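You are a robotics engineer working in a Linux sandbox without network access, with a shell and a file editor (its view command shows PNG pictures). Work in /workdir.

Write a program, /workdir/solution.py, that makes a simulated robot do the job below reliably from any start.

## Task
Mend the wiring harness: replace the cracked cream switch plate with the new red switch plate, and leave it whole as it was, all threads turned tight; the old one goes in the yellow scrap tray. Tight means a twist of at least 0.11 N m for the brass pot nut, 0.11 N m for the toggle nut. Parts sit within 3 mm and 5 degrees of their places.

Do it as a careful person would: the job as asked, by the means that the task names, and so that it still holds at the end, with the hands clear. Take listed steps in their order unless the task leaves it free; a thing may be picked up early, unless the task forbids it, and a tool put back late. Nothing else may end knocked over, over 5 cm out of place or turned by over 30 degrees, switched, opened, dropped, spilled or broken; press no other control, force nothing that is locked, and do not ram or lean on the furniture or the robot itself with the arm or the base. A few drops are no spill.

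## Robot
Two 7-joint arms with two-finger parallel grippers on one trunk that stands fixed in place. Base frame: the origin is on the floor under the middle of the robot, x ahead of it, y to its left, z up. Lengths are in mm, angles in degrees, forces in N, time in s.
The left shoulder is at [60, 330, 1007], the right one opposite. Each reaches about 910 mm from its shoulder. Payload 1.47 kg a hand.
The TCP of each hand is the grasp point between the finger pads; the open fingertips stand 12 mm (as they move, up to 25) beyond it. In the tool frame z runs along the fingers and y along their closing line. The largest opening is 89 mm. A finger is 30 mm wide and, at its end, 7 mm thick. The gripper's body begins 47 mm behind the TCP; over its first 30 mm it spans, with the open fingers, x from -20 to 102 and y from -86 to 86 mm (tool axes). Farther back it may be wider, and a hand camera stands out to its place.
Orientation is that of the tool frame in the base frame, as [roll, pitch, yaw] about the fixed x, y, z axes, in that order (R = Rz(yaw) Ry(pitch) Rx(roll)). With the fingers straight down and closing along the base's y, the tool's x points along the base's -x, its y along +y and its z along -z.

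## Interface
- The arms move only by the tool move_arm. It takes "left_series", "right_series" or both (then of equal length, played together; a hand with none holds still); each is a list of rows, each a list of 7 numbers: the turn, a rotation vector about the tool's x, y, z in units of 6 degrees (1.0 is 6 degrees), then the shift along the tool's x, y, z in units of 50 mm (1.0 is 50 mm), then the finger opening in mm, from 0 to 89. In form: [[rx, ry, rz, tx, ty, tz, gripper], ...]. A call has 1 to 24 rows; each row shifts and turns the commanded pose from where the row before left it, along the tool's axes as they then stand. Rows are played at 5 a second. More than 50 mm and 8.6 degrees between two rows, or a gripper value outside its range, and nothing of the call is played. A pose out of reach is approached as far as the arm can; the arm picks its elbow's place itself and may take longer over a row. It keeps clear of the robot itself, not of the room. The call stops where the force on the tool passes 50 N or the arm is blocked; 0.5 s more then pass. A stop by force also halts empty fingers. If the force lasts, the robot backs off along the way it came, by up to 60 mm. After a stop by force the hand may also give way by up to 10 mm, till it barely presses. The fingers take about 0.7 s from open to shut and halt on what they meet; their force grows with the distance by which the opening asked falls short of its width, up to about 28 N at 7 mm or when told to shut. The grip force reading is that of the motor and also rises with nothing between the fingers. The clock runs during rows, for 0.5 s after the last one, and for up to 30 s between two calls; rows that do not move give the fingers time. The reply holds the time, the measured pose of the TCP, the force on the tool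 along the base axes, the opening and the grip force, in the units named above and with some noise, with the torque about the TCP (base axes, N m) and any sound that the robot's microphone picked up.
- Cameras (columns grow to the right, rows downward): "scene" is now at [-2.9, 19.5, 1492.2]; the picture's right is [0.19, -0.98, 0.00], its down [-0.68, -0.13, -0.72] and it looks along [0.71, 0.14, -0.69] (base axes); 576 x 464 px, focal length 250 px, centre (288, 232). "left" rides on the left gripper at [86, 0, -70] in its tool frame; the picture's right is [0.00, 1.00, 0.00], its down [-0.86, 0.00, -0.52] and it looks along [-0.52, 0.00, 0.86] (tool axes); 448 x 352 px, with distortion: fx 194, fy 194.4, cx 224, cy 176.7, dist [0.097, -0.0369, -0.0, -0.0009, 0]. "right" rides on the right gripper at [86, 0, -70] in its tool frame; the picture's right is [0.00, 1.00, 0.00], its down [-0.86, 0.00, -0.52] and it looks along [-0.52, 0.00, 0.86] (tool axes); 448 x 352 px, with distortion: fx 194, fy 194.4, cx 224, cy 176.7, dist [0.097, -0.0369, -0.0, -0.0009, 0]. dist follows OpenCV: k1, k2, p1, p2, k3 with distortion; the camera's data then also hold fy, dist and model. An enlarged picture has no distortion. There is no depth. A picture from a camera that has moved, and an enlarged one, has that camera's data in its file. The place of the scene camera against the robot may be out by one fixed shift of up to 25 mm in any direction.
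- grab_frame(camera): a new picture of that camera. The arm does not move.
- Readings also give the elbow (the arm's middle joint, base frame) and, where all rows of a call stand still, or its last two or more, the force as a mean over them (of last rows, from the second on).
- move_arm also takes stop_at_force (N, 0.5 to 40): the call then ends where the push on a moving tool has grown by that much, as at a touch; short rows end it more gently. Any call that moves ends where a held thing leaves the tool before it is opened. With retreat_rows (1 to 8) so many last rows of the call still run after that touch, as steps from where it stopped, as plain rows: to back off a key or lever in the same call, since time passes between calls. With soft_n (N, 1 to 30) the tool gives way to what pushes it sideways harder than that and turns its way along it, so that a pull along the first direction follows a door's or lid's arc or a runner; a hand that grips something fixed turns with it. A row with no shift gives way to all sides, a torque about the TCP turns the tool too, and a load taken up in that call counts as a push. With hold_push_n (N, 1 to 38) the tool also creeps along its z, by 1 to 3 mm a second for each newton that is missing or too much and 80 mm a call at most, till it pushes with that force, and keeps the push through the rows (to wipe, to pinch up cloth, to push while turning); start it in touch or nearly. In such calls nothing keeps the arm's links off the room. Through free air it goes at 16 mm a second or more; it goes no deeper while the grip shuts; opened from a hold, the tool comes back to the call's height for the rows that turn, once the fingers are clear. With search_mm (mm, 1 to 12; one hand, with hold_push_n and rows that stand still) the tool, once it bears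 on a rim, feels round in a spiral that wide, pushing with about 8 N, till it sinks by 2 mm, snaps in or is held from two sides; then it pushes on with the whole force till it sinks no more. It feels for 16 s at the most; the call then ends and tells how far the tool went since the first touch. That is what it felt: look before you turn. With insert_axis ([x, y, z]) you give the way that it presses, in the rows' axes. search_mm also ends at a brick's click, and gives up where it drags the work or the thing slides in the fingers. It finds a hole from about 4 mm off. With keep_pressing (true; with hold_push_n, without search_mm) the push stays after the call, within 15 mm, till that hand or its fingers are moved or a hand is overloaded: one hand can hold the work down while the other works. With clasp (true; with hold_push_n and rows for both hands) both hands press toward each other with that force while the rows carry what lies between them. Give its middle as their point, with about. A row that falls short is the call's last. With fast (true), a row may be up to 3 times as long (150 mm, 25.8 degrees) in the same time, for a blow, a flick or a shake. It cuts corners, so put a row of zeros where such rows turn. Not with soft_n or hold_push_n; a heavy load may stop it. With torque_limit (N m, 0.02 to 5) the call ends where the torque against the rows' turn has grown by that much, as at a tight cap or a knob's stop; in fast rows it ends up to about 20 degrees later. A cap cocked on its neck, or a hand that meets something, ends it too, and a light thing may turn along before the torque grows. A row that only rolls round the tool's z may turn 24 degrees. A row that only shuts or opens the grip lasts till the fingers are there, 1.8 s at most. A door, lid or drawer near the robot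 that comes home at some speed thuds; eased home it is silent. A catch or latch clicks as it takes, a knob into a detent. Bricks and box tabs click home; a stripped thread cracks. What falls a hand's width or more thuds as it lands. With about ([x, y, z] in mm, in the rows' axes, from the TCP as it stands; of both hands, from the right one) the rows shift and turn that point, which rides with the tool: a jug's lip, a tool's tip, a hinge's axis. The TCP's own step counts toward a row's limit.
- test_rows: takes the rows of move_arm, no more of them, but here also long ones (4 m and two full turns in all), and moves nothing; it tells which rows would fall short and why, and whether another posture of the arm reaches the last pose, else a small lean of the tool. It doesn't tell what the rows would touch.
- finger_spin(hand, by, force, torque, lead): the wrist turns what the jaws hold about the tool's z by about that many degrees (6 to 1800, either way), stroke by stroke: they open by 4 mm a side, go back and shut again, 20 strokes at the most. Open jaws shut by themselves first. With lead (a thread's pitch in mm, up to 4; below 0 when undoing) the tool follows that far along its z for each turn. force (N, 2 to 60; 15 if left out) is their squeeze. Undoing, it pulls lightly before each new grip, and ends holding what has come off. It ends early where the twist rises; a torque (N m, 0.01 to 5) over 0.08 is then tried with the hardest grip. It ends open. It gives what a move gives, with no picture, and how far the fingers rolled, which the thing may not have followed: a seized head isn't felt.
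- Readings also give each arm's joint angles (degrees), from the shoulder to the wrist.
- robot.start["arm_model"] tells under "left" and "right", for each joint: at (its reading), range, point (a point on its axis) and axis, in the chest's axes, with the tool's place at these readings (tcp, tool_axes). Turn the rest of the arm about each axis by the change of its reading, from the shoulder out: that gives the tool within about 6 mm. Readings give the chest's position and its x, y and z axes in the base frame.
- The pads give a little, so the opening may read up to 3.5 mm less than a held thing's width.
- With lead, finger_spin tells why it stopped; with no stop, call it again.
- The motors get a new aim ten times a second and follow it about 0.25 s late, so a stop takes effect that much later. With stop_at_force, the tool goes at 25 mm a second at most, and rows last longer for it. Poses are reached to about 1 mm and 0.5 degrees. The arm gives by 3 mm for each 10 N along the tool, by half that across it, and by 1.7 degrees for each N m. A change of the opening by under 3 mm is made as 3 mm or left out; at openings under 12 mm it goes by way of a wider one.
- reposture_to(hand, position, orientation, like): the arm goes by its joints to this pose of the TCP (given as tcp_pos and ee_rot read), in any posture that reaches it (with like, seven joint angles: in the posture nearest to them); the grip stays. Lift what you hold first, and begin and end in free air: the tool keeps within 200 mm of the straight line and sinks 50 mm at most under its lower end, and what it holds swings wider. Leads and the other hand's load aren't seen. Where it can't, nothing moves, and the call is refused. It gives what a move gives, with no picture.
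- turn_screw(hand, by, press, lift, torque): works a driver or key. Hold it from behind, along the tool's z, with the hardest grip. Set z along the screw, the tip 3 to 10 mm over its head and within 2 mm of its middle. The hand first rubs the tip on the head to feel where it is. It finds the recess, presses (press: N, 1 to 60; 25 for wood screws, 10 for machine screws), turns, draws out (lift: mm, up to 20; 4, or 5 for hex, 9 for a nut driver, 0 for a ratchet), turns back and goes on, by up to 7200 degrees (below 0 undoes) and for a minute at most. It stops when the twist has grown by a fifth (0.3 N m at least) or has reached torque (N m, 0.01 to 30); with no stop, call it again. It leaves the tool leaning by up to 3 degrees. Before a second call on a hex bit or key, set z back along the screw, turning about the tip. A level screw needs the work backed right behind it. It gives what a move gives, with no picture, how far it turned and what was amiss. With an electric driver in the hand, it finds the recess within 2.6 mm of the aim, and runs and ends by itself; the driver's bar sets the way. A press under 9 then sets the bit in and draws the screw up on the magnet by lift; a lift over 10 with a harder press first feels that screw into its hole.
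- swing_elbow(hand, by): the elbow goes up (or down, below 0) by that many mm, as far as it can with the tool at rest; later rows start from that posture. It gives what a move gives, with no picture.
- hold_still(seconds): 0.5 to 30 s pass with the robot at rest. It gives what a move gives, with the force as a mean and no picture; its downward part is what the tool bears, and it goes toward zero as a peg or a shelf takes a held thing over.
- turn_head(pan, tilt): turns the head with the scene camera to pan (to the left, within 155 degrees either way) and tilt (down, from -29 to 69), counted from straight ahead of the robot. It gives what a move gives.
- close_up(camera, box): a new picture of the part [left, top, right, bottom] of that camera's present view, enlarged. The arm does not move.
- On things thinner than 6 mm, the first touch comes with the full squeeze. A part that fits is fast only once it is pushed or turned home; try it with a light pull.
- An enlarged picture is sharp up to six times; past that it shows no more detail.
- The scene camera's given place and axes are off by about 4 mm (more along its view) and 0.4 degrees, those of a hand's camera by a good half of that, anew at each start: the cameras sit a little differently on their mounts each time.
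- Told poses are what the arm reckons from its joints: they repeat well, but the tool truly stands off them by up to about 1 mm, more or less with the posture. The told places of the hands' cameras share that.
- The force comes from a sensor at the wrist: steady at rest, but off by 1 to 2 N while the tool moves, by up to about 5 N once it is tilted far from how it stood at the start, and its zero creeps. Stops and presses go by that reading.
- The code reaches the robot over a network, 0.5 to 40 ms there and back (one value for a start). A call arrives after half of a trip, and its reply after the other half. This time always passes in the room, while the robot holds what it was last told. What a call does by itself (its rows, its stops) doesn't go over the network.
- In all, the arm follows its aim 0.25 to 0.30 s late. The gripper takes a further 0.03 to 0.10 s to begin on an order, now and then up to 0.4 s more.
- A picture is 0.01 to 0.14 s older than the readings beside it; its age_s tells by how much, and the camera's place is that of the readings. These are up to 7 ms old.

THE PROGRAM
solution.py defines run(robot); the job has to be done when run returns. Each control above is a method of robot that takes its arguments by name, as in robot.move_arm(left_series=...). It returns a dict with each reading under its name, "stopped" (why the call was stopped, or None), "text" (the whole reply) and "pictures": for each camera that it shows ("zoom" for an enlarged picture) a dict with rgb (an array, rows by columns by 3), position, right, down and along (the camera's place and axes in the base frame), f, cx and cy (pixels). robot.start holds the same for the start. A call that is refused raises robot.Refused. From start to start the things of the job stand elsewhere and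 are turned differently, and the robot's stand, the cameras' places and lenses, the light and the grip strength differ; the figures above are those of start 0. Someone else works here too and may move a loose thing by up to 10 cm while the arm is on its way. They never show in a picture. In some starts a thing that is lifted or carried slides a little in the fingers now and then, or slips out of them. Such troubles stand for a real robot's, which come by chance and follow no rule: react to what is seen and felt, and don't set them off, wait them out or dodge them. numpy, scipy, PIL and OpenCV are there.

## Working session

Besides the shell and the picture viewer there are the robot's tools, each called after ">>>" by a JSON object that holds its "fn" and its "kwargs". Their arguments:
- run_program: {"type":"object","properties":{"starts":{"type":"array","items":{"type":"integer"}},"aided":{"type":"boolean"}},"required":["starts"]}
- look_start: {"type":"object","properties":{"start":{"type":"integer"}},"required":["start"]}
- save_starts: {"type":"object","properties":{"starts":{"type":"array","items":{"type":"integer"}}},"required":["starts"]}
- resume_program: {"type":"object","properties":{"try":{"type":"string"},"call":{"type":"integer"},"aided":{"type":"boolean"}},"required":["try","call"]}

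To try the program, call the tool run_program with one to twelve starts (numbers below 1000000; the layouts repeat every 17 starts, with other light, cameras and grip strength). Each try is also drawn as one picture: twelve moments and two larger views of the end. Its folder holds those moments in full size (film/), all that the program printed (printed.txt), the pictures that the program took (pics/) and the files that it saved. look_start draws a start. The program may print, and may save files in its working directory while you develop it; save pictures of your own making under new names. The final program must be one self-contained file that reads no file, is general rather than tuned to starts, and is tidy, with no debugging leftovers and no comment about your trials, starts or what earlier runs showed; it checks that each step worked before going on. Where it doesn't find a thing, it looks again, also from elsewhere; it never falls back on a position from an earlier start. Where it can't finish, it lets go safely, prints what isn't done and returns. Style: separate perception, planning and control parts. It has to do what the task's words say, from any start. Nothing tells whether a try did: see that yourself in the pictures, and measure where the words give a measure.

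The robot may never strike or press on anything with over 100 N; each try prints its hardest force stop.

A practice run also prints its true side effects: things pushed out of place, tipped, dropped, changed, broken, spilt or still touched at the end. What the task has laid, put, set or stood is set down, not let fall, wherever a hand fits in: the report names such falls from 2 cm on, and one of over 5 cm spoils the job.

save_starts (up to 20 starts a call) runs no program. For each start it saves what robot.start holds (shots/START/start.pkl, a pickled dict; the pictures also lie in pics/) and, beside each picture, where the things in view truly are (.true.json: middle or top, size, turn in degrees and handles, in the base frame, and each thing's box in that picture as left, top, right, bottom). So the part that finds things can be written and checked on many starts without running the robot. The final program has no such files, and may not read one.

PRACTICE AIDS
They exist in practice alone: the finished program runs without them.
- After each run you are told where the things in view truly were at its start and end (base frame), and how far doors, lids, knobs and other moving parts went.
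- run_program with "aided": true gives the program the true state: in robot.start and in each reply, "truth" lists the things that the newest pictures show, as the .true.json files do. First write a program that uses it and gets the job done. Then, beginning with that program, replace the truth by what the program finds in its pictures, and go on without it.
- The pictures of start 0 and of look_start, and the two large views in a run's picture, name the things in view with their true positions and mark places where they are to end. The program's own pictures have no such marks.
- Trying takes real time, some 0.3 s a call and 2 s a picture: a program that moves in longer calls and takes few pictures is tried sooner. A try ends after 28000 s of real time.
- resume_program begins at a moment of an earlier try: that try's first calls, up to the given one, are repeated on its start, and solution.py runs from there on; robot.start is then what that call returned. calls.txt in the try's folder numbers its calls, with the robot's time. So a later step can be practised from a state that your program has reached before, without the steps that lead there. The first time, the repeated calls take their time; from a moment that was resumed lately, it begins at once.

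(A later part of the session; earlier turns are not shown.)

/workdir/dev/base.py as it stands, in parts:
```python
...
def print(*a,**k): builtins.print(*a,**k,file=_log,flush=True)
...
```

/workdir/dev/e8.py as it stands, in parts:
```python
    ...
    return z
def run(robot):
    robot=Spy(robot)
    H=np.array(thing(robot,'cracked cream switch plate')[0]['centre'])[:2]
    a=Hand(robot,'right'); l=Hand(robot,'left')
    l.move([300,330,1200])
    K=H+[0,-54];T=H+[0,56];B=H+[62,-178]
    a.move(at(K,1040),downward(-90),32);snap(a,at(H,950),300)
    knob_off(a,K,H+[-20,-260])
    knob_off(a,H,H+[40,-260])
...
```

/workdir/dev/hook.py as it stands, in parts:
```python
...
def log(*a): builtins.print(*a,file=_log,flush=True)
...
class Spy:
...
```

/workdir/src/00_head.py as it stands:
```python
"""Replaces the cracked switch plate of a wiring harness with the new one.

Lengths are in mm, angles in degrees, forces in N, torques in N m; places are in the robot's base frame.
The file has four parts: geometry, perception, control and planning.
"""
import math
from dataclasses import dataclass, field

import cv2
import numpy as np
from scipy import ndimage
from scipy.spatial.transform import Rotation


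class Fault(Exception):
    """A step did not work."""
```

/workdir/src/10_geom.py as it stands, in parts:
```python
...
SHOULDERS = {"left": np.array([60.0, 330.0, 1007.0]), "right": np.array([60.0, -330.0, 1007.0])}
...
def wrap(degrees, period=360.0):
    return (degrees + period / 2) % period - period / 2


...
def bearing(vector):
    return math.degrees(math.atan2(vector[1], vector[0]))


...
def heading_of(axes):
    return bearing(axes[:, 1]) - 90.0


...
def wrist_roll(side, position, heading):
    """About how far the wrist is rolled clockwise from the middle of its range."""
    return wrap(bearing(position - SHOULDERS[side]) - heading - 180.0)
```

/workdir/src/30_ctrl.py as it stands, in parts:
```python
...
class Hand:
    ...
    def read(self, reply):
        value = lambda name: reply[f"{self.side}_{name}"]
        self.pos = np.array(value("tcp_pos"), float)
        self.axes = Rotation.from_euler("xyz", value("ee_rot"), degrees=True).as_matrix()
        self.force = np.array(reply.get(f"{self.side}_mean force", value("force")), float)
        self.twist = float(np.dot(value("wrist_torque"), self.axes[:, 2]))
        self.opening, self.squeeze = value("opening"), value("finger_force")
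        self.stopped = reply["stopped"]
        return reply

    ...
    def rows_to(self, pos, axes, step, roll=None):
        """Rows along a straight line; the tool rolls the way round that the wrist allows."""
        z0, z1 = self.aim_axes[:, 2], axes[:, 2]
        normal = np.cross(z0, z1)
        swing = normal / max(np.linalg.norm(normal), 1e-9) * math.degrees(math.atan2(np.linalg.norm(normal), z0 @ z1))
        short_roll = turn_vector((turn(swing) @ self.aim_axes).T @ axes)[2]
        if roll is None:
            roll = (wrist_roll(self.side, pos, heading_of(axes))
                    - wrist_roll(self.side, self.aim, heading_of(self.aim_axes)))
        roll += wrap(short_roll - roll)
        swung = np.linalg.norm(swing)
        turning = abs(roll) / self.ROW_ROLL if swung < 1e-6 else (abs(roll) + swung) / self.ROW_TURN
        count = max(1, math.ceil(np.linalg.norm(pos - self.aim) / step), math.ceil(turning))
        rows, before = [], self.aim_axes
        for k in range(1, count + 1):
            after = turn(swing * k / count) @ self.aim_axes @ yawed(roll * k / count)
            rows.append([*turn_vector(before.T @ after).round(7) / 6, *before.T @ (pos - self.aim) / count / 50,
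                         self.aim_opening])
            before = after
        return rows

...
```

>>> {"fn": "run_program", "kwargs": {"starts": [12,4,10,16], "aided": true}}

```text
start 12: the program crashed; ended at 0 s after 1 calls; force stops 0; side effects: none; picture: runs/011_start12/film.png
truly, at the start (base frame, mm): new red switch plate middle [652.0, -17.0, 916.0], turned -77.0 degrees; black dress washer middle [540.0, -10.0, 946.0], turned -90.0 degrees; black dress washer middle [540.0, -64.0, 946.0], turned -90.0 degrees; dome knob middle [540.0, -10.0, 964.0], turned -90.0 degrees; dome knob middle [540.0, -64.0, 964.0], turned -90.0 degrees; toggle nut middle [540.0, 46.0, 947.0], turned -90.0 degrees; cracked cream switch plate middle [540.0, -10.0, 943.0], turned -90.0 degrees; scrap top [624.0, 157.0, 904.0], turned -91.0 degrees; harness holder middle [540.0, -10.0, 935.0], turned -90.0 degrees; peg board middle [602.0, -188.0, 910.0], turned -90.0 degrees; yellow scrap tray middle [624.0, 157.0, 912.0], turned -91.0 degrees; plate rest middle [677.0, -12.0, 907.0], turned -77.0 degrees
truly, at the end (base frame, mm): new red switch plate middle [652.0, -17.0, 916.0], turned -77.0 degrees; black dress washer middle [540.0, -10.0, 946.0], turned -90.0 degrees; black dress washer middle [540.0, -64.0, 946.0], turned -90.0 degrees; dome knob middle [540.0, -10.0, 964.0], turned -90.0 degrees; dome knob middle [540.0, -64.0, 964.0], turned -90.0 degrees; toggle nut middle [540.0, 46.0, 947.0], turned -90.0 degrees; cracked cream switch plate middle [540.0, -10.0, 943.0], turned -90.0 degrees; scrap top [624.0, 157.0, 904.0], turned -91.0 degrees; harness holder middle [540.0, -10.0, 935.0], turned -90.0 degrees; peg board middle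 [602.0, -188.0, 910.0], turned -90.0 degrees; yellow scrap tray middle [624.0, 157.0, 912.0], turned -91.0 degrees; plate rest middle [677.0, -12.0, 907.0], turned -77.0 degrees
Traceback (most recent call last):
  File "solution.py", line 122, in play
    self.read(self.robot.move_arm(**{f"{self.side}_series": rows[first:first + self.MAX_ROWS]}, **options))
              ~~~~~~~~~~~~~~~~~~~^^^^^^^^^^^^^^^^^^^^^^^^^^^^^^^^^^^^^^^^^^^^^^^^^^^^^^^^^^^^^^^^^^^^^^^^^
  File "solution.py", line 226, in call
    r=f(**kw);s.n+=1
Refused: row 1 steps farther than a row can; nothing moved

During handling of the above exception, another exception occurred:

Traceback (most recent call last):
  File "solution.py", line 272, in run
    l.move([300,330,1200])
    ~~~~~~^^^^^^^^^^^^^^^^
  File "solution.py", line 155, in move
    self.play(self.rows_to(pos, axes, step, roll) + [[0.0] * 6 + [self.aim_opening]] * rest, **options)
    ~~~~~~~~~^^^^^^^^^^^^^^^^^^^^^^^^^^^^^^^^^^^^^^^^^^^^^^^^^^^^^^^^^^^^^^^^^^^^^^^^^^^^^^^^^^^^^^^^^^
  File "solution.py", line 124, in play
    raise Fault(f"a move of the {self.side} arm was refused: {refusal}")
<run_path>.Fault: a move of the left arm was refused: row 1 steps farther than a row can; nothing moved

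start 4: the program crashed; ended at 0 s after 1 calls; force stops 0; side effects: none; picture: runs/011_start4/film.png
truly, at the start (base frame, mm): new red switch plate middle [590.0, -75.0, 916.0], turned -78.0 degrees; black dress washer middle [490.0, -60.0, 946.0], turned -90.0 degrees; black dress washer middle [490.0, -114.0, 946.0], turned -90.0 degrees; dome knob middle [490.0, -60.0, 964.0], turned -90.0 degrees; dome knob middle [490.0, -114.0, 964.0], turned -90.0 degrees; toggle nut middle [490.0, -4.0, 947.0], turned -90.0 degrees; cracked cream switch plate middle [490.0, -60.0, 943.0], turned -90.0 degrees; scrap top [536.0, 127.0, 904.0], turned -77.0 degrees; yellow scrap tray middle [536.0, 127.0, 912.0], turned -77.0 degrees; harness holder middle [490.0, -60.0, 935.0], turned -90.0 degrees; peg board middle [552.0, -238.0, 910.0], turned -90.0 degrees; plate rest middle [616.0, -69.0, 907.0], turned -78.0 degrees
truly, at the end (base frame, mm): new red switch plate middle [590.0, -75.0, 916.0], turned -78.0 degrees; black dress washer middle [490.0, -60.0, 946.0], turned -90.0 degrees; black dress washer middle [490.0, -114.0, 946.0], turned -90.0 degrees; dome knob middle [490.0, -60.0, 964.0], turned -90.0 degrees; dome knob middle [490.0, -114.0, 964.0], turned -90.0 degrees; toggle nut middle [490.0, -4.0, 947.0], turned -90.0 degrees; cracked cream switch plate middle [490.0, -60.0, 943.0], turned -90.0 degrees; scrap top [536.0, 127.0, 904.0], turned -77.0 degrees; yellow scrap tray middle [536.0, 127.0, 912.0], turned -77.0 degrees; harness holder middle [490.0, -60.0, 935.0], turned -90.0 degrees; peg board middle [552.0, -238.0, 910.0], turned -90.0 degrees; plate rest middle [616.0, -69.0, 907.0], turned -78.0 degrees
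Traceback (most recent call last):
  File "solution.py", line 122, in play
    self.read(self.robot.move_arm(**{f"{self.side}_series": rows[first:first + self.MAX_ROWS]}, **options))
              ~~~~~~~~~~~~~~~~~~~^^^^^^^^^^^^^^^^^^^^^^^^^^^^^^^^^^^^^^^^^^^^^^^^^^^^^^^^^^^^^^^^^^^^^^^^^
  File "solution.py", line 226, in call
    r=f(**kw);s.n+=1
Refused: row 1 steps farther than a row can; nothing moved

During handling of the above exception, another exception occurred:

Traceback (most recent call last):
  File "solution.py", line 272, in run
    l.move([300,330,1200])
    ~~~~~~^^^^^^^^^^^^^^^^
  File "solution.py", line 155, in move
    self.play(self.rows_to(pos, axes, step, roll) + [[0.0] * 6 + [self.aim_opening]] * rest, **options)
    ~~~~~~~~~^^^^^^^^^^^^^^^^^^^^^^^^^^^^^^^^^^^^^^^^^^^^^^^^^^^^^^^^^^^^^^^^^^^^^^^^^^^^^^^^^^^^^^^^^^
  File "solution.py", line 124, in play
    raise Fault(f"a move of the {self.side} arm was refused: {refusal}")
<run_path>.Fault: a move of the left arm was refused: row 1 steps farther than a row can; nothing moved

start 10: the program crashed; ended at 0 s after 1 calls; force stops 0; side effects: none; picture: runs/011_start10/film.png
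truly, at the start (base frame, mm): new red switch plate middle [676.0, -65.0, 916.0], turned -91.0 degrees; black dress washer middle [540.0, -60.0, 946.0], turned -90.0 degrees; black dress washer middle [540.0, -114.0, 946.0], turned -90.0 degrees; brass pot nut middle [540.0, -60.0, 951.0], turned -90.0 degrees; dome knob middle [540.0, -60.0, 964.0], turned -90.0 degrees; brass pot nut middle [540.0, -114.0, 951.0], turned -90.0 degrees; dome knob middle [540.0, -114.0, 964.0], turned -90.0 degrees; toggle nut middle [540.0, -4.0, 947.0], turned -90.0 degrees; cracked cream switch plate middle [540.0, -60.0, 943.0], turned -90.0 degrees; scrap top [630.0, 130.0, 904.0], turned -100.0 degrees; harness holder middle [540.0, -60.0, 935.0], turned -90.0 degrees; peg board middle [602.0, -238.0, 910.0], turned -90.0 degrees; yellow scrap tray middle [630.0, 130.0, 912.0], turned -100.0 degrees
truly, at the end (base frame, mm): new red switch plate middle [676.0, -65.0, 916.0], turned -91.0 degrees; black dress washer middle [540.0, -60.0, 946.0], turned -90.0 degrees; black dress washer middle [540.0, -114.0, 946.0], turned -90.0 degrees; brass pot nut middle [540.0, -60.0, 951.0], turned -90.0 degrees; dome knob middle [540.0, -60.0, 964.0], turned -90.0 degrees; brass pot nut middle [540.0, -114.0, 951.0], turned -90.0 degrees; dome knob middle [540.0, -114.0, 964.0], turned -90.0 degrees; toggle nut middle [540.0, -4.0, 947.0], turned -90.0 degrees; cracked cream switch plate middle [540.0, -60.0, 943.0], turned -90.0 degrees; scrap top [630.0, 130.0, 904.0], turned -100.0 degrees; harness holder middle [540.0, -60.0, 935.0], turned -90.0 degrees; peg board middle [602.0, -238.0, 910.0], turned -90.0 degrees; yellow scrap tray middle [630.0, 130.0, 912.0], turned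 -100.0 degrees
Traceback (most recent call last):
  File "solution.py", line 122, in play
    self.read(self.robot.move_arm(**{f"{self.side}_series": rows[first:first + self.MAX_ROWS]}, **options))
              ~~~~~~~~~~~~~~~~~~~^^^^^^^^^^^^^^^^^^^^^^^^^^^^^^^^^^^^^^^^^^^^^^^^^^^^^^^^^^^^^^^^^^^^^^^^^
  File "solution.py", line 226, in call
    r=f(**kw);s.n+=1
Refused: row 1 steps farther than a row can; nothing moved

During handling of the above exception, another exception occurred:

Traceback (most recent call last):
  File "solution.py", line 272, in run
    l.move([300,330,1200])
    ~~~~~~^^^^^^^^^^^^^^^^
  File "solution.py", line 155, in move
    self.play(self.rows_to(pos, axes, step, roll) + [[0.0] * 6 + [self.aim_opening]] * rest, **options)
    ~~~~~~~~~^^^^^^^^^^^^^^^^^^^^^^^^^^^^^^^^^^^^^^^^^^^^^^^^^^^^^^^^^^^^^^^^^^^^^^^^^^^^^^^^^^^^^^^^^^
  File "solution.py", line 124, in play
    raise Fault(f"a move of the {self.side} arm was refused: {refusal}")
<run_path>.Fault: a move of the left arm was refused: row 1 steps farther than a row can; nothing moved

start 16: the program crashed; ended at 0 s after 1 calls; force stops 0; side effects: none; picture: runs/011_start16/film.png
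truly, at the start (base frame, mm): new red switch plate middle [584.0, -115.0, 916.0], turned -90.0 degrees; black dress washer middle [490.0, -110.0, 946.0], turned -90.0 degrees; black dress washer middle [490.0, -164.0, 946.0], turned -90.0 degrees; brass pot nut middle [490.0, -110.0, 951.0], turned -90.0 degrees; dome knob middle [490.0, -110.0, 964.0], turned -90.0 degrees; brass pot nut middle [490.0, -164.0, 951.0], turned -90.0 degrees; dome knob middle [490.0, -164.0, 964.0], turned -90.0 degrees; toggle nut middle [490.0, -54.0, 947.0], turned -90.0 degrees; cracked cream switch plate middle [490.0, -110.0, 943.0], turned -90.0 degrees; scrap top [554.0, 76.0, 904.0], turned -85.0 degrees; yellow scrap tray middle [554.0, 76.0, 912.0], turned -85.0 degrees; harness holder middle [490.0, -110.0, 935.0], turned -90.0 degrees; peg board middle [552.0, -288.0, 910.0], turned -90.0 degrees; plate rest middle [610.0, -115.0, 907.0], turned -90.0 degrees
truly, at the end (base frame, mm): new red switch plate middle [584.0, -115.0, 916.0], turned -90.0 degrees; black dress washer middle [490.0, -110.0, 946.0], turned -90.0 degrees; black dress washer middle [490.0, -164.0, 946.0], turned -90.0 degrees; brass pot nut middle [490.0, -110.0, 951.0], turned -90.0 degrees; dome knob middle [490.0, -110.0, 964.0], turned -90.0 degrees; brass pot nut middle [490.0, -164.0, 951.0], turned -90.0 degrees; dome knob middle [490.0, -164.0, 964.0], turned -90.0 degrees; toggle nut middle [490.0, -54.0, 947.0], turned -90.0 degrees; cracked cream switch plate middle [490.0, -110.0, 943.0], turned -90.0 degrees; scrap top [554.0, 76.0, 904.0], turned -85.0 degrees; yellow scrap tray middle [554.0, 76.0, 912.0], turned -85.0 degrees; harness holder middle [490.0, -110.0, 935.0],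 turned -90.0 degrees; peg board middle [552.0, -288.0, 910.0], turned -90.0 degrees; plate rest middle [610.0, -115.0, 907.0], turned -90.0 degrees
Traceback (most recent call last):
  File "solution.py", line 122, in play
    self.read(self.robot.move_arm(**{f"{self.side}_series": rows[first:first + self.MAX_ROWS]}, **options))
              ~~~~~~~~~~~~~~~~~~~^^^^^^^^^^^^^^^^^^^^^^^^^^^^^^^^^^^^^^^^^^^^^^^^^^^^^^^^^^^^^^^^^^^^^^^^^
  File "solution.py", line 226, in call
    r=f(**kw);s.n+=1
Refused: row 1 steps farther than a row can; nothing moved

During handling of the above exception, another exception occurred:

Traceback (most recent call last):
  File "solution.py", line 272, in run
    l.move([300,330,1200])
    ~~~~~~^^^^^^^^^^^^^^^^
  File "solution.py", line 155, in move
    self.play(self.rows_to(pos, axes, step, roll) + [[0.0] * 6 + [self.aim_opening]] * rest, **options)
    ~~~~~~~~~^^^^^^^^^^^^^^^^^^^^^^^^^^^^^^^^^^^^^^^^^^^^^^^^^^^^^^^^^^^^^^^^^^^^^^^^^^^^^^^^^^^^^^^^^^
  File "solution.py", line 124, in play
    raise Fault(f"a move of the {self.side} arm was refused: {refusal}")
<run_path>.Fault: a move of the left arm was refused: row 1 steps farther than a row can; nothing moved
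```

```bash
cd /workdir; python3 - <<'E'
s=open('src/30_ctrl.py').read()
s=s.replace('''        if roll is None:
            roll = (wrist_roll(self.side, pos, heading_of(axes))
                    - wrist_roll(self.side, self.aim, heading_of(self.aim_axes)))
        roll += wrap(short_roll - roll)
        swung = np.linalg.norm(swing)
        turning = abs(roll) / self.ROW_ROLL if swung < 1e-6 else (abs(roll) + swung) / self.ROW_TURN
''','''        if roll is None:
            shoulder = SHOULDERS[self.side]
            roll = -self.wrist - wrap(bearing(pos - shoulder) - bearing(self.aim - shoulder))
        roll += wrap(short_roll - roll)
        swung = np.linalg.norm(swing)
        only_rolls = swung < 1e-6 and np.linalg.norm(np.cross(pos - self.aim, z0)) < 0.05
        turning = abs(roll) / self.ROW_ROLL if only_rolls else (abs(roll) + swung) / self.ROW_TURN
''')
s=s.replace('''        self.stopped = reply["stopped"]
''','''        self.wrist = value("joint angles")[6] * (1 if self.side == "right" else -1)
        self.stopped = reply["stopped"]
''')
open('src/30_ctrl.py','w').write(s)
E
cat > dev/mock.py <<'E'
import sys,pickle,json,runpy,os,numpy as np,math
from scipy.spatial.transform import Rotation as Rot
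class Refused(Exception):pass
class Mock:
    Refused=Refused
    def __init__(s,n):
        s.start=pickle.load(open(f'/workdir/shots/{n}/start.pkl','rb'))
        s.start['truth']=json.load(open(f'/workdir/shots/{n}/pics/000_scene.true.json'))['things']
        s.st={k:v for k,v in s.start.items() if k not in('pictures',)};s.st['pictures']={};s.st['text']='';s.t=0
    def move_arm(s,left_series=None,right_series=None,**kw):
        s.st['stopped']=None
        for h,rows in(('left',left_series),('right',right_series)):
            if not rows:continue
            assert 1<=len(rows)<=24
            p=np.array(s.st[h+'_tcp_pos']);R=Rot.from_euler('xyz',s.st[h+'_ee_rot'],degrees=True).as_matrix();j=list(s.st[h+'_joint angles'])
            sh=np.array([60,330 if h=='left' else -330]);b0=math.degrees(math.atan2(*(p[:2]-sh)[::-1]));sg=1 if h=='right' else -1
            for i,r in enumerate(rows):
                rv=np.array(r[:3])*6;t=np.array(r[3:6])*50
                if np.linalg.norm(t)>50 or np.linalg.norm(rv)>(24 if np.abs(rv[:2]).max()<1e-6 else 8.6) or not 0<=r[6]<=89: raise Refused(str(r))
                p=p+R@t;R=R@Rot.from_rotvec(np.radians(rv)).as_matrix();j[6]+=sg*rv[2]
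                s.st[h+'_opening']=r[6] or 17;s.st[h+'_finger_force']=0 if r[6] else 28;s.st['clock']+=.2
                if 'stop_at_force' in kw and i>=len(rows)//2: s.st['stopped']='touch';break
            j[6]+=sg*(math.degrees(math.atan2(*(p[:2]-sh)[::-1]))-b0)
            if abs(j[6])>175: print('J7',h,j[6])
            s.st[h+'_tcp_pos']=[float(x) for x in p.round(2)];s.st[h+'_ee_rot']=[float(x) for x in Rot.from_matrix(R).as_euler('xyz',degrees=True).round(3)];s.st[h+'_joint angles']=[float(x) for x in j];s.st['clock']+=.5
        return dict(s.st)
    def close_up(s,**kw): return dict(pictures={'zoom':s.start['pictures'][kw['camera']]},text='',stopped=None)
    def __getattr__(s,n): return lambda **kw: dict(s.st)
os.makedirs('/tmp/mock',exist_ok=True);os.chdir('/tmp/mock')
m=Mock(int(sys.argv[1]));runpy.run_path('/workdir/solution.py')['run'](m);print('mock ok',m.st['clock'])
E
cat >> dev/hook.py <<'E'
def guarded(f):
    def run(robot):
        import traceback
        try: return f(Spy(robot))
        except Exception as e:
            log(traceback.format_exc()); builtins.print('EXC',repr(e)[:200],traceback.extract_tb(e.__traceback__)[1].lineno)
    return run
E
sed -i 's/^def run(robot):/@guarded\ndef run(robot):/; /robot=Spy(robot)/d; s/l.move(\[300,330,1200\])/l.move([300,330,1200],downward(45))/' dev/e8.py
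cat src/00_head.py src/10_geom.py src/30_ctrl.py dev/hook.py dev/e8.py > solution.py; python3 dev/mock.py 12
```

```text
mock ok 364.1999999999918
```

```bash
cd /workdir && ls && ls runs && cat src/00_head.py src/10_geom.py src/30_ctrl.py
```

```text
dev
pics
runs
shots
solution.py
src
start0
tab.py
002_start1
003_start0
004_start0
005_start0
006_start0
007_start0
008_start1
008_start2
008_start3
008_start4
008_start5
008_start7
009_start0
010_start12
011_start10
011_start12
011_start16
011_start4
"""Replaces the cracked switch plate of a wiring harness with the new one.

Lengths are in mm, angles in degrees, forces in N, torques in N m; places are in the robot's base frame.
The file has four parts: geometry, perception, control and planning.
"""
import math
from dataclasses import dataclass, field

import cv2
import numpy as np
from scipy import ndimage
from scipy.spatial.transform import Rotation


class Fault(Exception):
    """A step did not work."""


# ======================================================================================================
# Geometry
# ======================================================================================================

UP = np.array([0.0, 0.0, 1.0])
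SHOULDERS = {"left": np.array([60.0, 330.0, 1007.0]), "right": np.array([60.0, -330.0, 1007.0])}
ARM_LENGTH = 649.0                  # shoulder to wrist centre, stretched
WRIST_BACK, WRIST_SIDE = 247.0, 76.0  # wrist centre behind and beside the TCP


def turn(vector):
    """The rotation matrix of a rotation vector in degrees."""
    return Rotation.from_rotvec(np.radians(vector)).as_matrix()


def turn_vector(matrix):
    return np.degrees(Rotation.from_matrix(matrix).as_rotvec())


def yawed(degrees):
    return turn([0.0, 0.0, degrees])


def wrap(degrees, period=360.0):
    return (degrees + period / 2) % period - period / 2


def unit(vector):
    return vector / np.linalg.norm(vector, axis=-1, keepdims=True)


def at(xy, z):
    return np.array([xy[0], xy[1], z], float)


def bearing(vector):
    return math.degrees(math.atan2(vector[1], vector[0]))


def downward(heading, lean=0.0):
    """Tool axes with the fingers down and the camera looking along a heading, leant about the closing line."""
    return yawed(heading) @ turn([0.0, lean, 0.0]) @ np.diag([-1.0, 1.0, -1.0])


def heading_of(axes):
    return bearing(axes[:, 1]) - 90.0


def tip_length(opening):
    """How far the fingertips stand beyond the TCP: the fingers swing on 55 mm links."""
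    return math.sqrt(55.0 ** 2 - (opening / 2 - 9.0) ** 2) - 30.0


def reach_margin(side, position, axes):
    """How much farther the arm could stretch at this pose of the TCP."""
    wrist = position - WRIST_BACK * axes[:, 2] - SHOULDERS[side]
    along = wrist @ axes[:, 2]
    across = np.linalg.norm(wrist - along * axes[:, 2])
    return ARM_LENGTH - math.hypot(across - WRIST_SIDE, along)


def wrist_roll(side, position, heading):
    """About how far the wrist is rolled clockwise from the middle of its range."""
    return wrap(bearing(position - SHOULDERS[side]) - heading - 180.0)


# ======================================================================================================
# Control
# ======================================================================================================

class Hand:
    """One arm with its gripper: keeps the commanded pose and checks that each move arrived."""

    ROW_SHIFT, ROW_TURN, ROW_ROLL, MAX_ROWS = 40.0, 8.0, 23.0, 24

    def __init__(self, robot, side):
        self.robot, self.side = robot, side
        self.read(robot.start)
        self.adopt_pose()
        self.aim_opening = min(self.opening, 89.0) if self.squeeze < 5 else 0.0

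    def read(self, reply):
        value = lambda name: reply[f"{self.side}_{name}"]
        self.pos = np.array(value("tcp_pos"), float)
        self.axes = Rotation.from_euler("xyz", value("ee_rot"), degrees=True).as_matrix()
        self.force = np.array(reply.get(f"{self.side}_mean force", value("force")), float)
        self.twist = float(np.dot(value("wrist_torque"), self.axes[:, 2]))
        self.opening, self.squeeze = value("opening"), value("finger_force")
        self.wrist = value("joint angles")[6] * (1 if self.side == "right" else -1)
        self.stopped = reply["stopped"]
        return reply

    def adopt_pose(self):
        self.aim, self.aim_axes = self.pos.copy(), self.axes.copy()

    @property
    def tip(self):
        """The point between the fingertips."""
        return self.pos + self.axes[:, 2] * tip_length(self.opening)

    def play(self, rows, **options):
        rows = [[float(v) for v in row] for row in rows]
        for first in range(0, len(rows), self.MAX_ROWS):
            try:
                self.read(self.robot.move_arm(**{f"{self.side}_series": rows[first:first + self.MAX_ROWS]}, **options))
            except self.robot.Refused as refusal:
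                raise Fault(f"a move of the {self.side} arm was refused: {refusal}")
            if self.stopped:
                break

    def rows_to(self, pos, axes, step, roll=None):
        """Rows along a straight line; the tool rolls the way round that the wrist allows."""
        z0, z1 = self.aim_axes[:, 2], axes[:, 2]
        normal = np.cross(z0, z1)
        swing = normal / max(np.linalg.norm(normal), 1e-9) * math.degrees(math.atan2(np.linalg.norm(normal), z0 @ z1))
        short_roll = turn_vector((turn(swing) @ self.aim_axes).T @ axes)[2]
        if roll is None:
            shoulder = SHOULDERS[self.side]
            roll = -self.wrist - wrap(bearing(pos - shoulder) - bearing(self.aim - shoulder))
        roll += wrap(short_roll - roll)
        swung = np.linalg.norm(swing)
        only_rolls = swung < 1e-6 and np.linalg.norm(np.cross(pos - self.aim, z0)) < 0.05
        turning = abs(roll) / self.ROW_ROLL if only_rolls else (abs(roll) + swung) / self.ROW_TURN
        count = max(1, math.ceil(np.linalg.norm(pos - self.aim) / step), math.ceil(turning))
        rows, before = [], self.aim_axes
        for k in range(1, count + 1):
            after = turn(swing * k / count) @ self.aim_axes @ yawed(roll * k / count)
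            rows.append([*turn_vector(before.T @ after).round(7) / 6, *before.T @ (pos - self.aim) / count / 50,
                         self.aim_opening])
            before = after
        return rows

    def move(self, pos=None, axes=None, opening=None, step=ROW_SHIFT, rest=0, roll=None, slack=3.0, **options):
        """Goes to a pose. Returns why it stopped early where a stop was asked for, and fails on any other."""
        pos = self.aim if pos is None else np.array(pos, float)
        axes = self.aim_axes if axes is None else axes
        if opening is not None:
            self.aim_opening = float(np.clip(opening, 0.0, 89.0))
        self.play(self.rows_to(pos, axes, step, roll) + [[0.0] * 6 + [self.aim_opening]] * rest, **options)
        if self.stopped:
            self.follow_stop(pos, axes)
            if not options:
                raise Fault(f"the {self.side} arm was stopped: {self.stopped}")
        elif np.linalg.norm(self.pos - pos) > slack or np.linalg.norm(turn_vector(axes.T @ self.axes)) > 4.0:
            self.adopt_pose()
            raise Fault(f"the {self.side} arm did not reach {pos.round()}")
        else:
            self.aim, self.aim_axes = pos.copy(), axes.copy()
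        return self.stopped

    def follow_stop(self, pos, axes):
        """After a stop the commanded pose lies on the line of the move, as far along as the tool got."""
        way = pos - self.aim
        turned = np.linalg.norm(turn_vector(axes.T @ self.aim_axes)) > 0.5
        if turned or np.linalg.norm(way) < 0.5:
            self.adopt_pose()
        else:
            self.aim = self.aim + unit(way) * ((self.pos - self.aim) @ unit(way))

    def settle(self, pos, axes=None, within=0.3, tries=3):
        """Goes to a pose in free air, and again from a little higher while the joints tell of a miss."""
        pos = np.array(pos, float)
        self.move(pos, axes, rest=2)
        axes = self.aim_axes
        for _ in range(tries):
            if np.linalg.norm((self.pos - pos)[:2]) <= within and np.linalg.norm(turn_vector(axes.T @ self.axes)) < 0.5:
                break
            self.aim = self.aim + 0.8 * (self.pos - self.aim)
            self.aim_axes = self.aim_axes @ turn(0.8 * turn_vector(self.aim_axes.T @ self.axes))
            hop = self.rows_to(pos + 2.5 * UP, axes, self.ROW_SHIFT, 0.0)
            self.aim, self.aim_axes = pos + 2.5 * UP, axes
            self.play(hop + self.rows_to(pos, axes, 1.25, 0.0) + [[0.0] * 6 + [self.aim_opening]])
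            self.aim = pos.copy()

    def touch(self, lowest, force=2.0, step=1.0):
        """Goes straight down till it bears on something. Returns the TCP's height there, or None."""
        stopped = self.move(at(self.aim, lowest), step=step, stop_at_force=force, slack=6.0)
        return self.pos[2] if stopped else None

    def rise(self, height, step=ROW_SHIFT, **options):
        return self.move(at(self.aim, height), step=step, **options)

    def set_fingers(self, opening):
        """Opens or shuts the fingers. The arm yields upward where they bear on something, so the aim follows."""
        self.aim_opening = float(np.clip(opening, 0.0, 89.0))
        self.play([[0.0] * 6 + [self.aim_opening]])
        if self.stopped or np.linalg.norm(self.pos - self.aim) > 4.0:
            self.adopt_pose()
        elif self.pos[2] - self.aim[2] > 0.9:
            self.aim[2] = self.pos[2]
        return self.opening

    def roll_by(self, degrees, sink=0.0, **options):
        """Rolls the tool clockwise about its axis while it sinks by so much."""
        return self.move(self.aim - sink * UP, self.aim_axes @ yawed(degrees), roll=degrees, slack=5.0, **options)
```

```bash
cd /workdir && cat dev/hook.py dev/e8.py dev/mock.py dev/pm.py dev/mont.py tab.py
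```

```text
import builtins,time,pickle,os
np.set_printoptions(precision=2,suppress=True,linewidth=200)
_log=open('log.txt','w')
def log(*a): builtins.print(*a,file=_log,flush=True)
def short(r,names=('knob','nut','washer','switch plate','holder','tray','rest','peg')):
    return ' '.join('%s%s/%d/%d'%(t['name'].split()[-2][:3]+t['name'].split()[-1][:3],[int(v) for v in t['centre']],t['yaw'],t['tilt']) for t in r.get('truth',[]) if any(n in t['name'] for n in names) and 'centre' in t).replace(', ',',')
class Spy:
    def __init__(s,robot):
        s._r=robot;s.start=robot.start;s.Refused=robot.Refused;s.n=0;s.seen=set();s.last=robot.start;s.truth=robot.start.get('truth');s.side='right';s.k=0
    def __getattr__(s,name):
        f=getattr(s._r,name)
        def call(**kw):
            r=f(**kw);s.n+=1
            if 'truth' in r:s.truth=r['truth']
            if 'clock' in r:
                s.last=r
                h=kw.get('hand') or ('left' if 'left_series' in kw else 'right')
                o={k:v for k,v in kw.items() if 'series' not in k and k!='hand'}
                n=len(kw.get(h+'_series',[]))
                log('%d %s%s %s t%.0f'%(s.n,h[0],n or ' '+name,o or '',r['clock']),r[h+'_tcp_pos'],r[h+'_ee_rot'],'j7',r[h+'_joint angles'][6],'F',r[h+'_force'],'Tz',r[h+'_wrist_torque'][2],'op',r[h+'_opening'],r[h+'_finger_force'])
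                for ln in r['text'].split('\n'):
                    if not ln.startswith(('clock','left_','right_','chest','head pan','left joints','right joints')): log('     >>',ln[:150].replace('the force on the tool changed by as much as was asked','touch').split('; the commanded')[0])
            for c,p in r.get('pictures',{}).items():
                s.k+=1
                h=kw.get('camera','scene')
                L=s.last
                pickle.dump(dict(p,camera=h,truth=r.get('truth'),call=s.n,**({'tcp':L[h+'_tcp_pos'],'rpy':L[h+'_ee_rot'],'op':L[h+'_opening']} if h!='scene' else {})),open('p%04d.pkl'%s.n,'wb'))
                log('%d pic %s'%(s.n,h))
            now=set(short(r).split())
            if now-s.seen: log('     TRUTH',' '.join(sorted(now-s.seen)))
            s.seen=now|{x for x in s.seen if x[:6] not in {y[:6] for y in now}} if now else s.seen
            return r
        return call
def thing(robot,name): return [t for t in robot.truth if t['name']==name]
def snap(a,P,width):
    d=a.axes.T@(np.array(P)-a.pos)-[86,0,-70];z=d@[-.515,0,.857]
    u,v=224+194*d[1]/z,176.7+194*(d@[-.857,0,-.515])/z
    w=min(448,max(75,width*194/z));h=w*352/448
    u=min(max(u,w/2),448-w/2);v=min(max(v,h/2),352-h/2)
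    return a.robot.close_up(camera=a.side,box=[u-w/2,v-h/2,u+w/2,v+h/2])
def guarded(f):
    def run(robot):
        import traceback
        try: return f(Spy(robot))
        except Exception as e:
            log(traceback.format_exc()); builtins.print('EXC',repr(e)[:200],traceback.extract_tb(e.__traceback__)[1].lineno)
    return run
def knob_off(a,K,P):
    a.move(at(K,1005),downward(-90),32);a.settle(at(K,1000));a.rise(982,step=15)
    a.set_fingers(0)
    a.rise(1000,step=5);a.rise(1005)
    a.move(at(P,1005));a.rise(935);a.touch(915)
    a.set_fingers(32);a.rise(1005)
def unscrew(a,K,zt,w,turns):
    h=wrap(bearing(at(K,0)-SHOULDERS[a.side])-180-110)
    a.move(at(K,1005),downward(h),w+8);a.settle(at(K,zt+6))
    z=a.touch(zt-5);a.rise(z+1.0)
    for k in range(turns):
        a.set_fingers(0);a.roll_by(-225,-0.5)
        a.set_fingers(w+8);a.roll_by(225,a.aim[2]-z-1)
    return z
@guarded
def run(robot):
    H=np.array(thing(robot,'cracked cream switch plate')[0]['centre'])[:2]
    a=Hand(robot,'right'); l=Hand(robot,'left')
    l.move([300,330,1200],downward(45))
    K=H+[0,-54];T=H+[0,56];B=H+[62,-178]
    a.move(at(K,1040),downward(-90),32);snap(a,at(H,950),300)
    knob_off(a,K,H+[-20,-260])
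    knob_off(a,H,H+[40,-260])
    spots=iter([H+[137,-200],H+[137,-156],H+[92,-200],H+[90,-260],H+[90,-305]])
    for P,zt,w,n in ((K,973,17,11),(H,973,17,11),(T,969,20,11)):
        if P is T:
            a.move(at(P,1010),downward(-90),50,rest=2);snap(a,[*P,955],50)
            a.move(at(P,1010),downward(-180),50,rest=2);snap(a,[*P,955],50)
        z=unscrew(a,P,zt,w,n)
        a.roll_by(-135)
        snap(a,[*P,955],40)
        a.rise(z+4.5);a.set_fingers(0);snap(a,[*P,955],40)
        a.rise(z+12,step=1,stop_at_force=4)
        a.rise(1005,step=5);a.move(axes=downward(-90))
        snap(a,[*P,975],50)
        S=next(spots);a.move(at(S,1000));a.rise(945);a.touch(920);a.set_fingers(w+10);a.rise(1000)
    for P in (K,H):
        a.move(at(P,1003),opening=34);a.settle(at(P,975));z=a.touch(960);a.rise(z+0.9);a.set_fingers(0)
        a.rise(1003,step=5);snap(a,[*P,975],50)
        S=next(spots);a.move(at(S,1000));a.rise(935);a.touch(915);a.set_fingers(36);a.rise(1003)
    for yaw in (-90,-180,90):
        a.move(at(H,1030),downward(yaw),89,rest=2);snap(a,[*H,945],200)
        a.move(at(H,1005),rest=2);snap(a,[*H,955],40)
        a.move(at(T,1005),rest=2);snap(a,[*T,955],40)
    a.move(at(H,1005),downward(-90),48,rest=2)
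import sys,pickle,json,runpy,os,numpy as np,math
from scipy.spatial.transform import Rotation as Rot
class Refused(Exception):pass
class Mock:
    Refused=Refused
    def __init__(s,n):
        s.start=pickle.load(open(f'/workdir/shots/{n}/start.pkl','rb'))
        s.start['truth']=json.load(open(f'/workdir/shots/{n}/pics/000_scene.true.json'))['things']
        s.st={k:v for k,v in s.start.items() if k not in('pictures',)};s.st['pictures']={};s.st['text']='';s.t=0
    def move_arm(s,left_series=None,right_series=None,**kw):
        s.st['stopped']=None
        for h,rows in(('left',left_series),('right',right_series)):
            if not rows:continue
            assert 1<=len(rows)<=24
            p=np.array(s.st[h+'_tcp_pos']);R=Rot.from_euler('xyz',s.st[h+'_ee_rot'],degrees=True).as_matrix();j=list(s.st[h+'_joint angles'])
            sh=np.array([60,330 if h=='left' else -330]);b0=math.degrees(math.atan2(*(p[:2]-sh)[::-1]));sg=1 if h=='right' else -1
            for i,r in enumerate(rows):
                rv=np.array(r[:3])*6;t=np.array(r[3:6])*50
                if np.linalg.norm(t)>50 or np.linalg.norm(rv)>(24 if np.abs(rv[:2]).max()<1e-6 else 8.6) or not 0<=r[6]<=89: raise Refused(str(r))
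                p=p+R@t;R=R@Rot.from_rotvec(np.radians(rv)).as_matrix();j[6]+=sg*rv[2]
                s.st[h+'_opening']=r[6] or 17;s.st[h+'_finger_force']=0 if r[6] else 28;s.st['clock']+=.2
                if 'stop_at_force' in kw and i>=len(rows)//2: s.st['stopped']='touch';break
            j[6]+=sg*(math.degrees(math.atan2(*(p[:2]-sh)[::-1]))-b0)
            if abs(j[6])>175: print('J7',h,j[6])
            s.st[h+'_tcp_pos']=[float(x) for x in p.round(2)];s.st[h+'_ee_rot']=[float(x) for x in Rot.from_matrix(R).as_euler('xyz',degrees=True).round(3)];s.st[h+'_joint angles']=[float(x) for x in j];s.st['clock']+=.5
        return dict(s.st)
    def close_up(s,**kw): return dict(pictures={'zoom':s.start['pictures'][kw['camera']]},text='',stopped=None)
    def __getattr__(s,n): return lambda **kw: dict(s.st)
os.makedirs('/tmp/mock',exist_ok=True);os.chdir('/tmp/mock')
m=Mock(int(sys.argv[1]));runpy.run_path('/workdir/solution.py')['run'](m);print('mock ok',m.st['clock'])
import sys,cv2,numpy as np,pickle
out=sys.argv[1];cols=int(sys.argv[2]);sc=float(sys.argv[3]);fs=sys.argv[4:]
ims=[]
for f in fs:
    im=pickle.load(open(f,'rb'))['rgb'][...,::-1].copy(); im=cv2.resize(im,None,fx=sc,fy=sc,interpolation=cv2.INTER_CUBIC if sc>1 else cv2.INTER_AREA)
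    cv2.putText(im,f.split('/')[-1][:-4],(3,14),0,0.45,(0,255,0),1);ims.append(im)
h=max(i.shape[0] for i in ims);w=max(i.shape[1] for i in ims)
rows=(len(ims)+cols-1)//cols
M=np.zeros((rows*h,cols*w,3),np.uint8)
for k,i in enumerate(ims): M[k//cols*h:k//cols*h+i.shape[0],k%cols*w:k%cols*w+i.shape[1]]=i
cv2.imwrite(out,M)
import sys,cv2,numpy as np
out=sys.argv[1];cols=int(sys.argv[2]);sc=float(sys.argv[3]);fs=sys.argv[4:]
ims=[]
for f in fs:
    im=cv2.imread(f); im=cv2.resize(im,None,fx=sc,fy=sc,interpolation=cv2.INTER_CUBIC if sc>1 else cv2.INTER_AREA)
    cv2.putText(im,'/'.join(f.split('/')[-3::2]),(3,14),0,0.45,(0,255,0),1);ims.append(im)
h=max(i.shape[0] for i in ims);w=max(i.shape[1] for i in ims)
rows=(len(ims)+cols-1)//cols
M=np.zeros((rows*h,cols*w,3),np.uint8)
for k,i in enumerate(ims): M[k//cols*h:k//cols*h+i.shape[0],k%cols*w:k%cols*w+i.shape[1]]=i
cv2.imwrite(out,M)
import json,pickle,sys
for s in map(int,sys.argv[1:]):
    T={}
    for c in ['scene','left','right']:
        for t in json.load(open(f'shots/{s}/pics/000_{c}.true.json'))['things']:
            T[(t['name'],tuple(t.get('centre',t.get('top'))))]=t
    st=pickle.load(open(f'shots/{s}/start.pkl','rb'))
    print('== start',s,st['left_tcp_pos'],st['right_tcp_pos'],st['head pan, tilt'],st['chest position'],st['pictures']['scene']['f'],st['pictures']['left']['f'],st['pictures']['right']['f'])
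    for k in sorted(T):
        if k[0] in('scrap',):continue
        t=T[k];print('   ',k[0],k[1],t['size'],t['yaw'])
```

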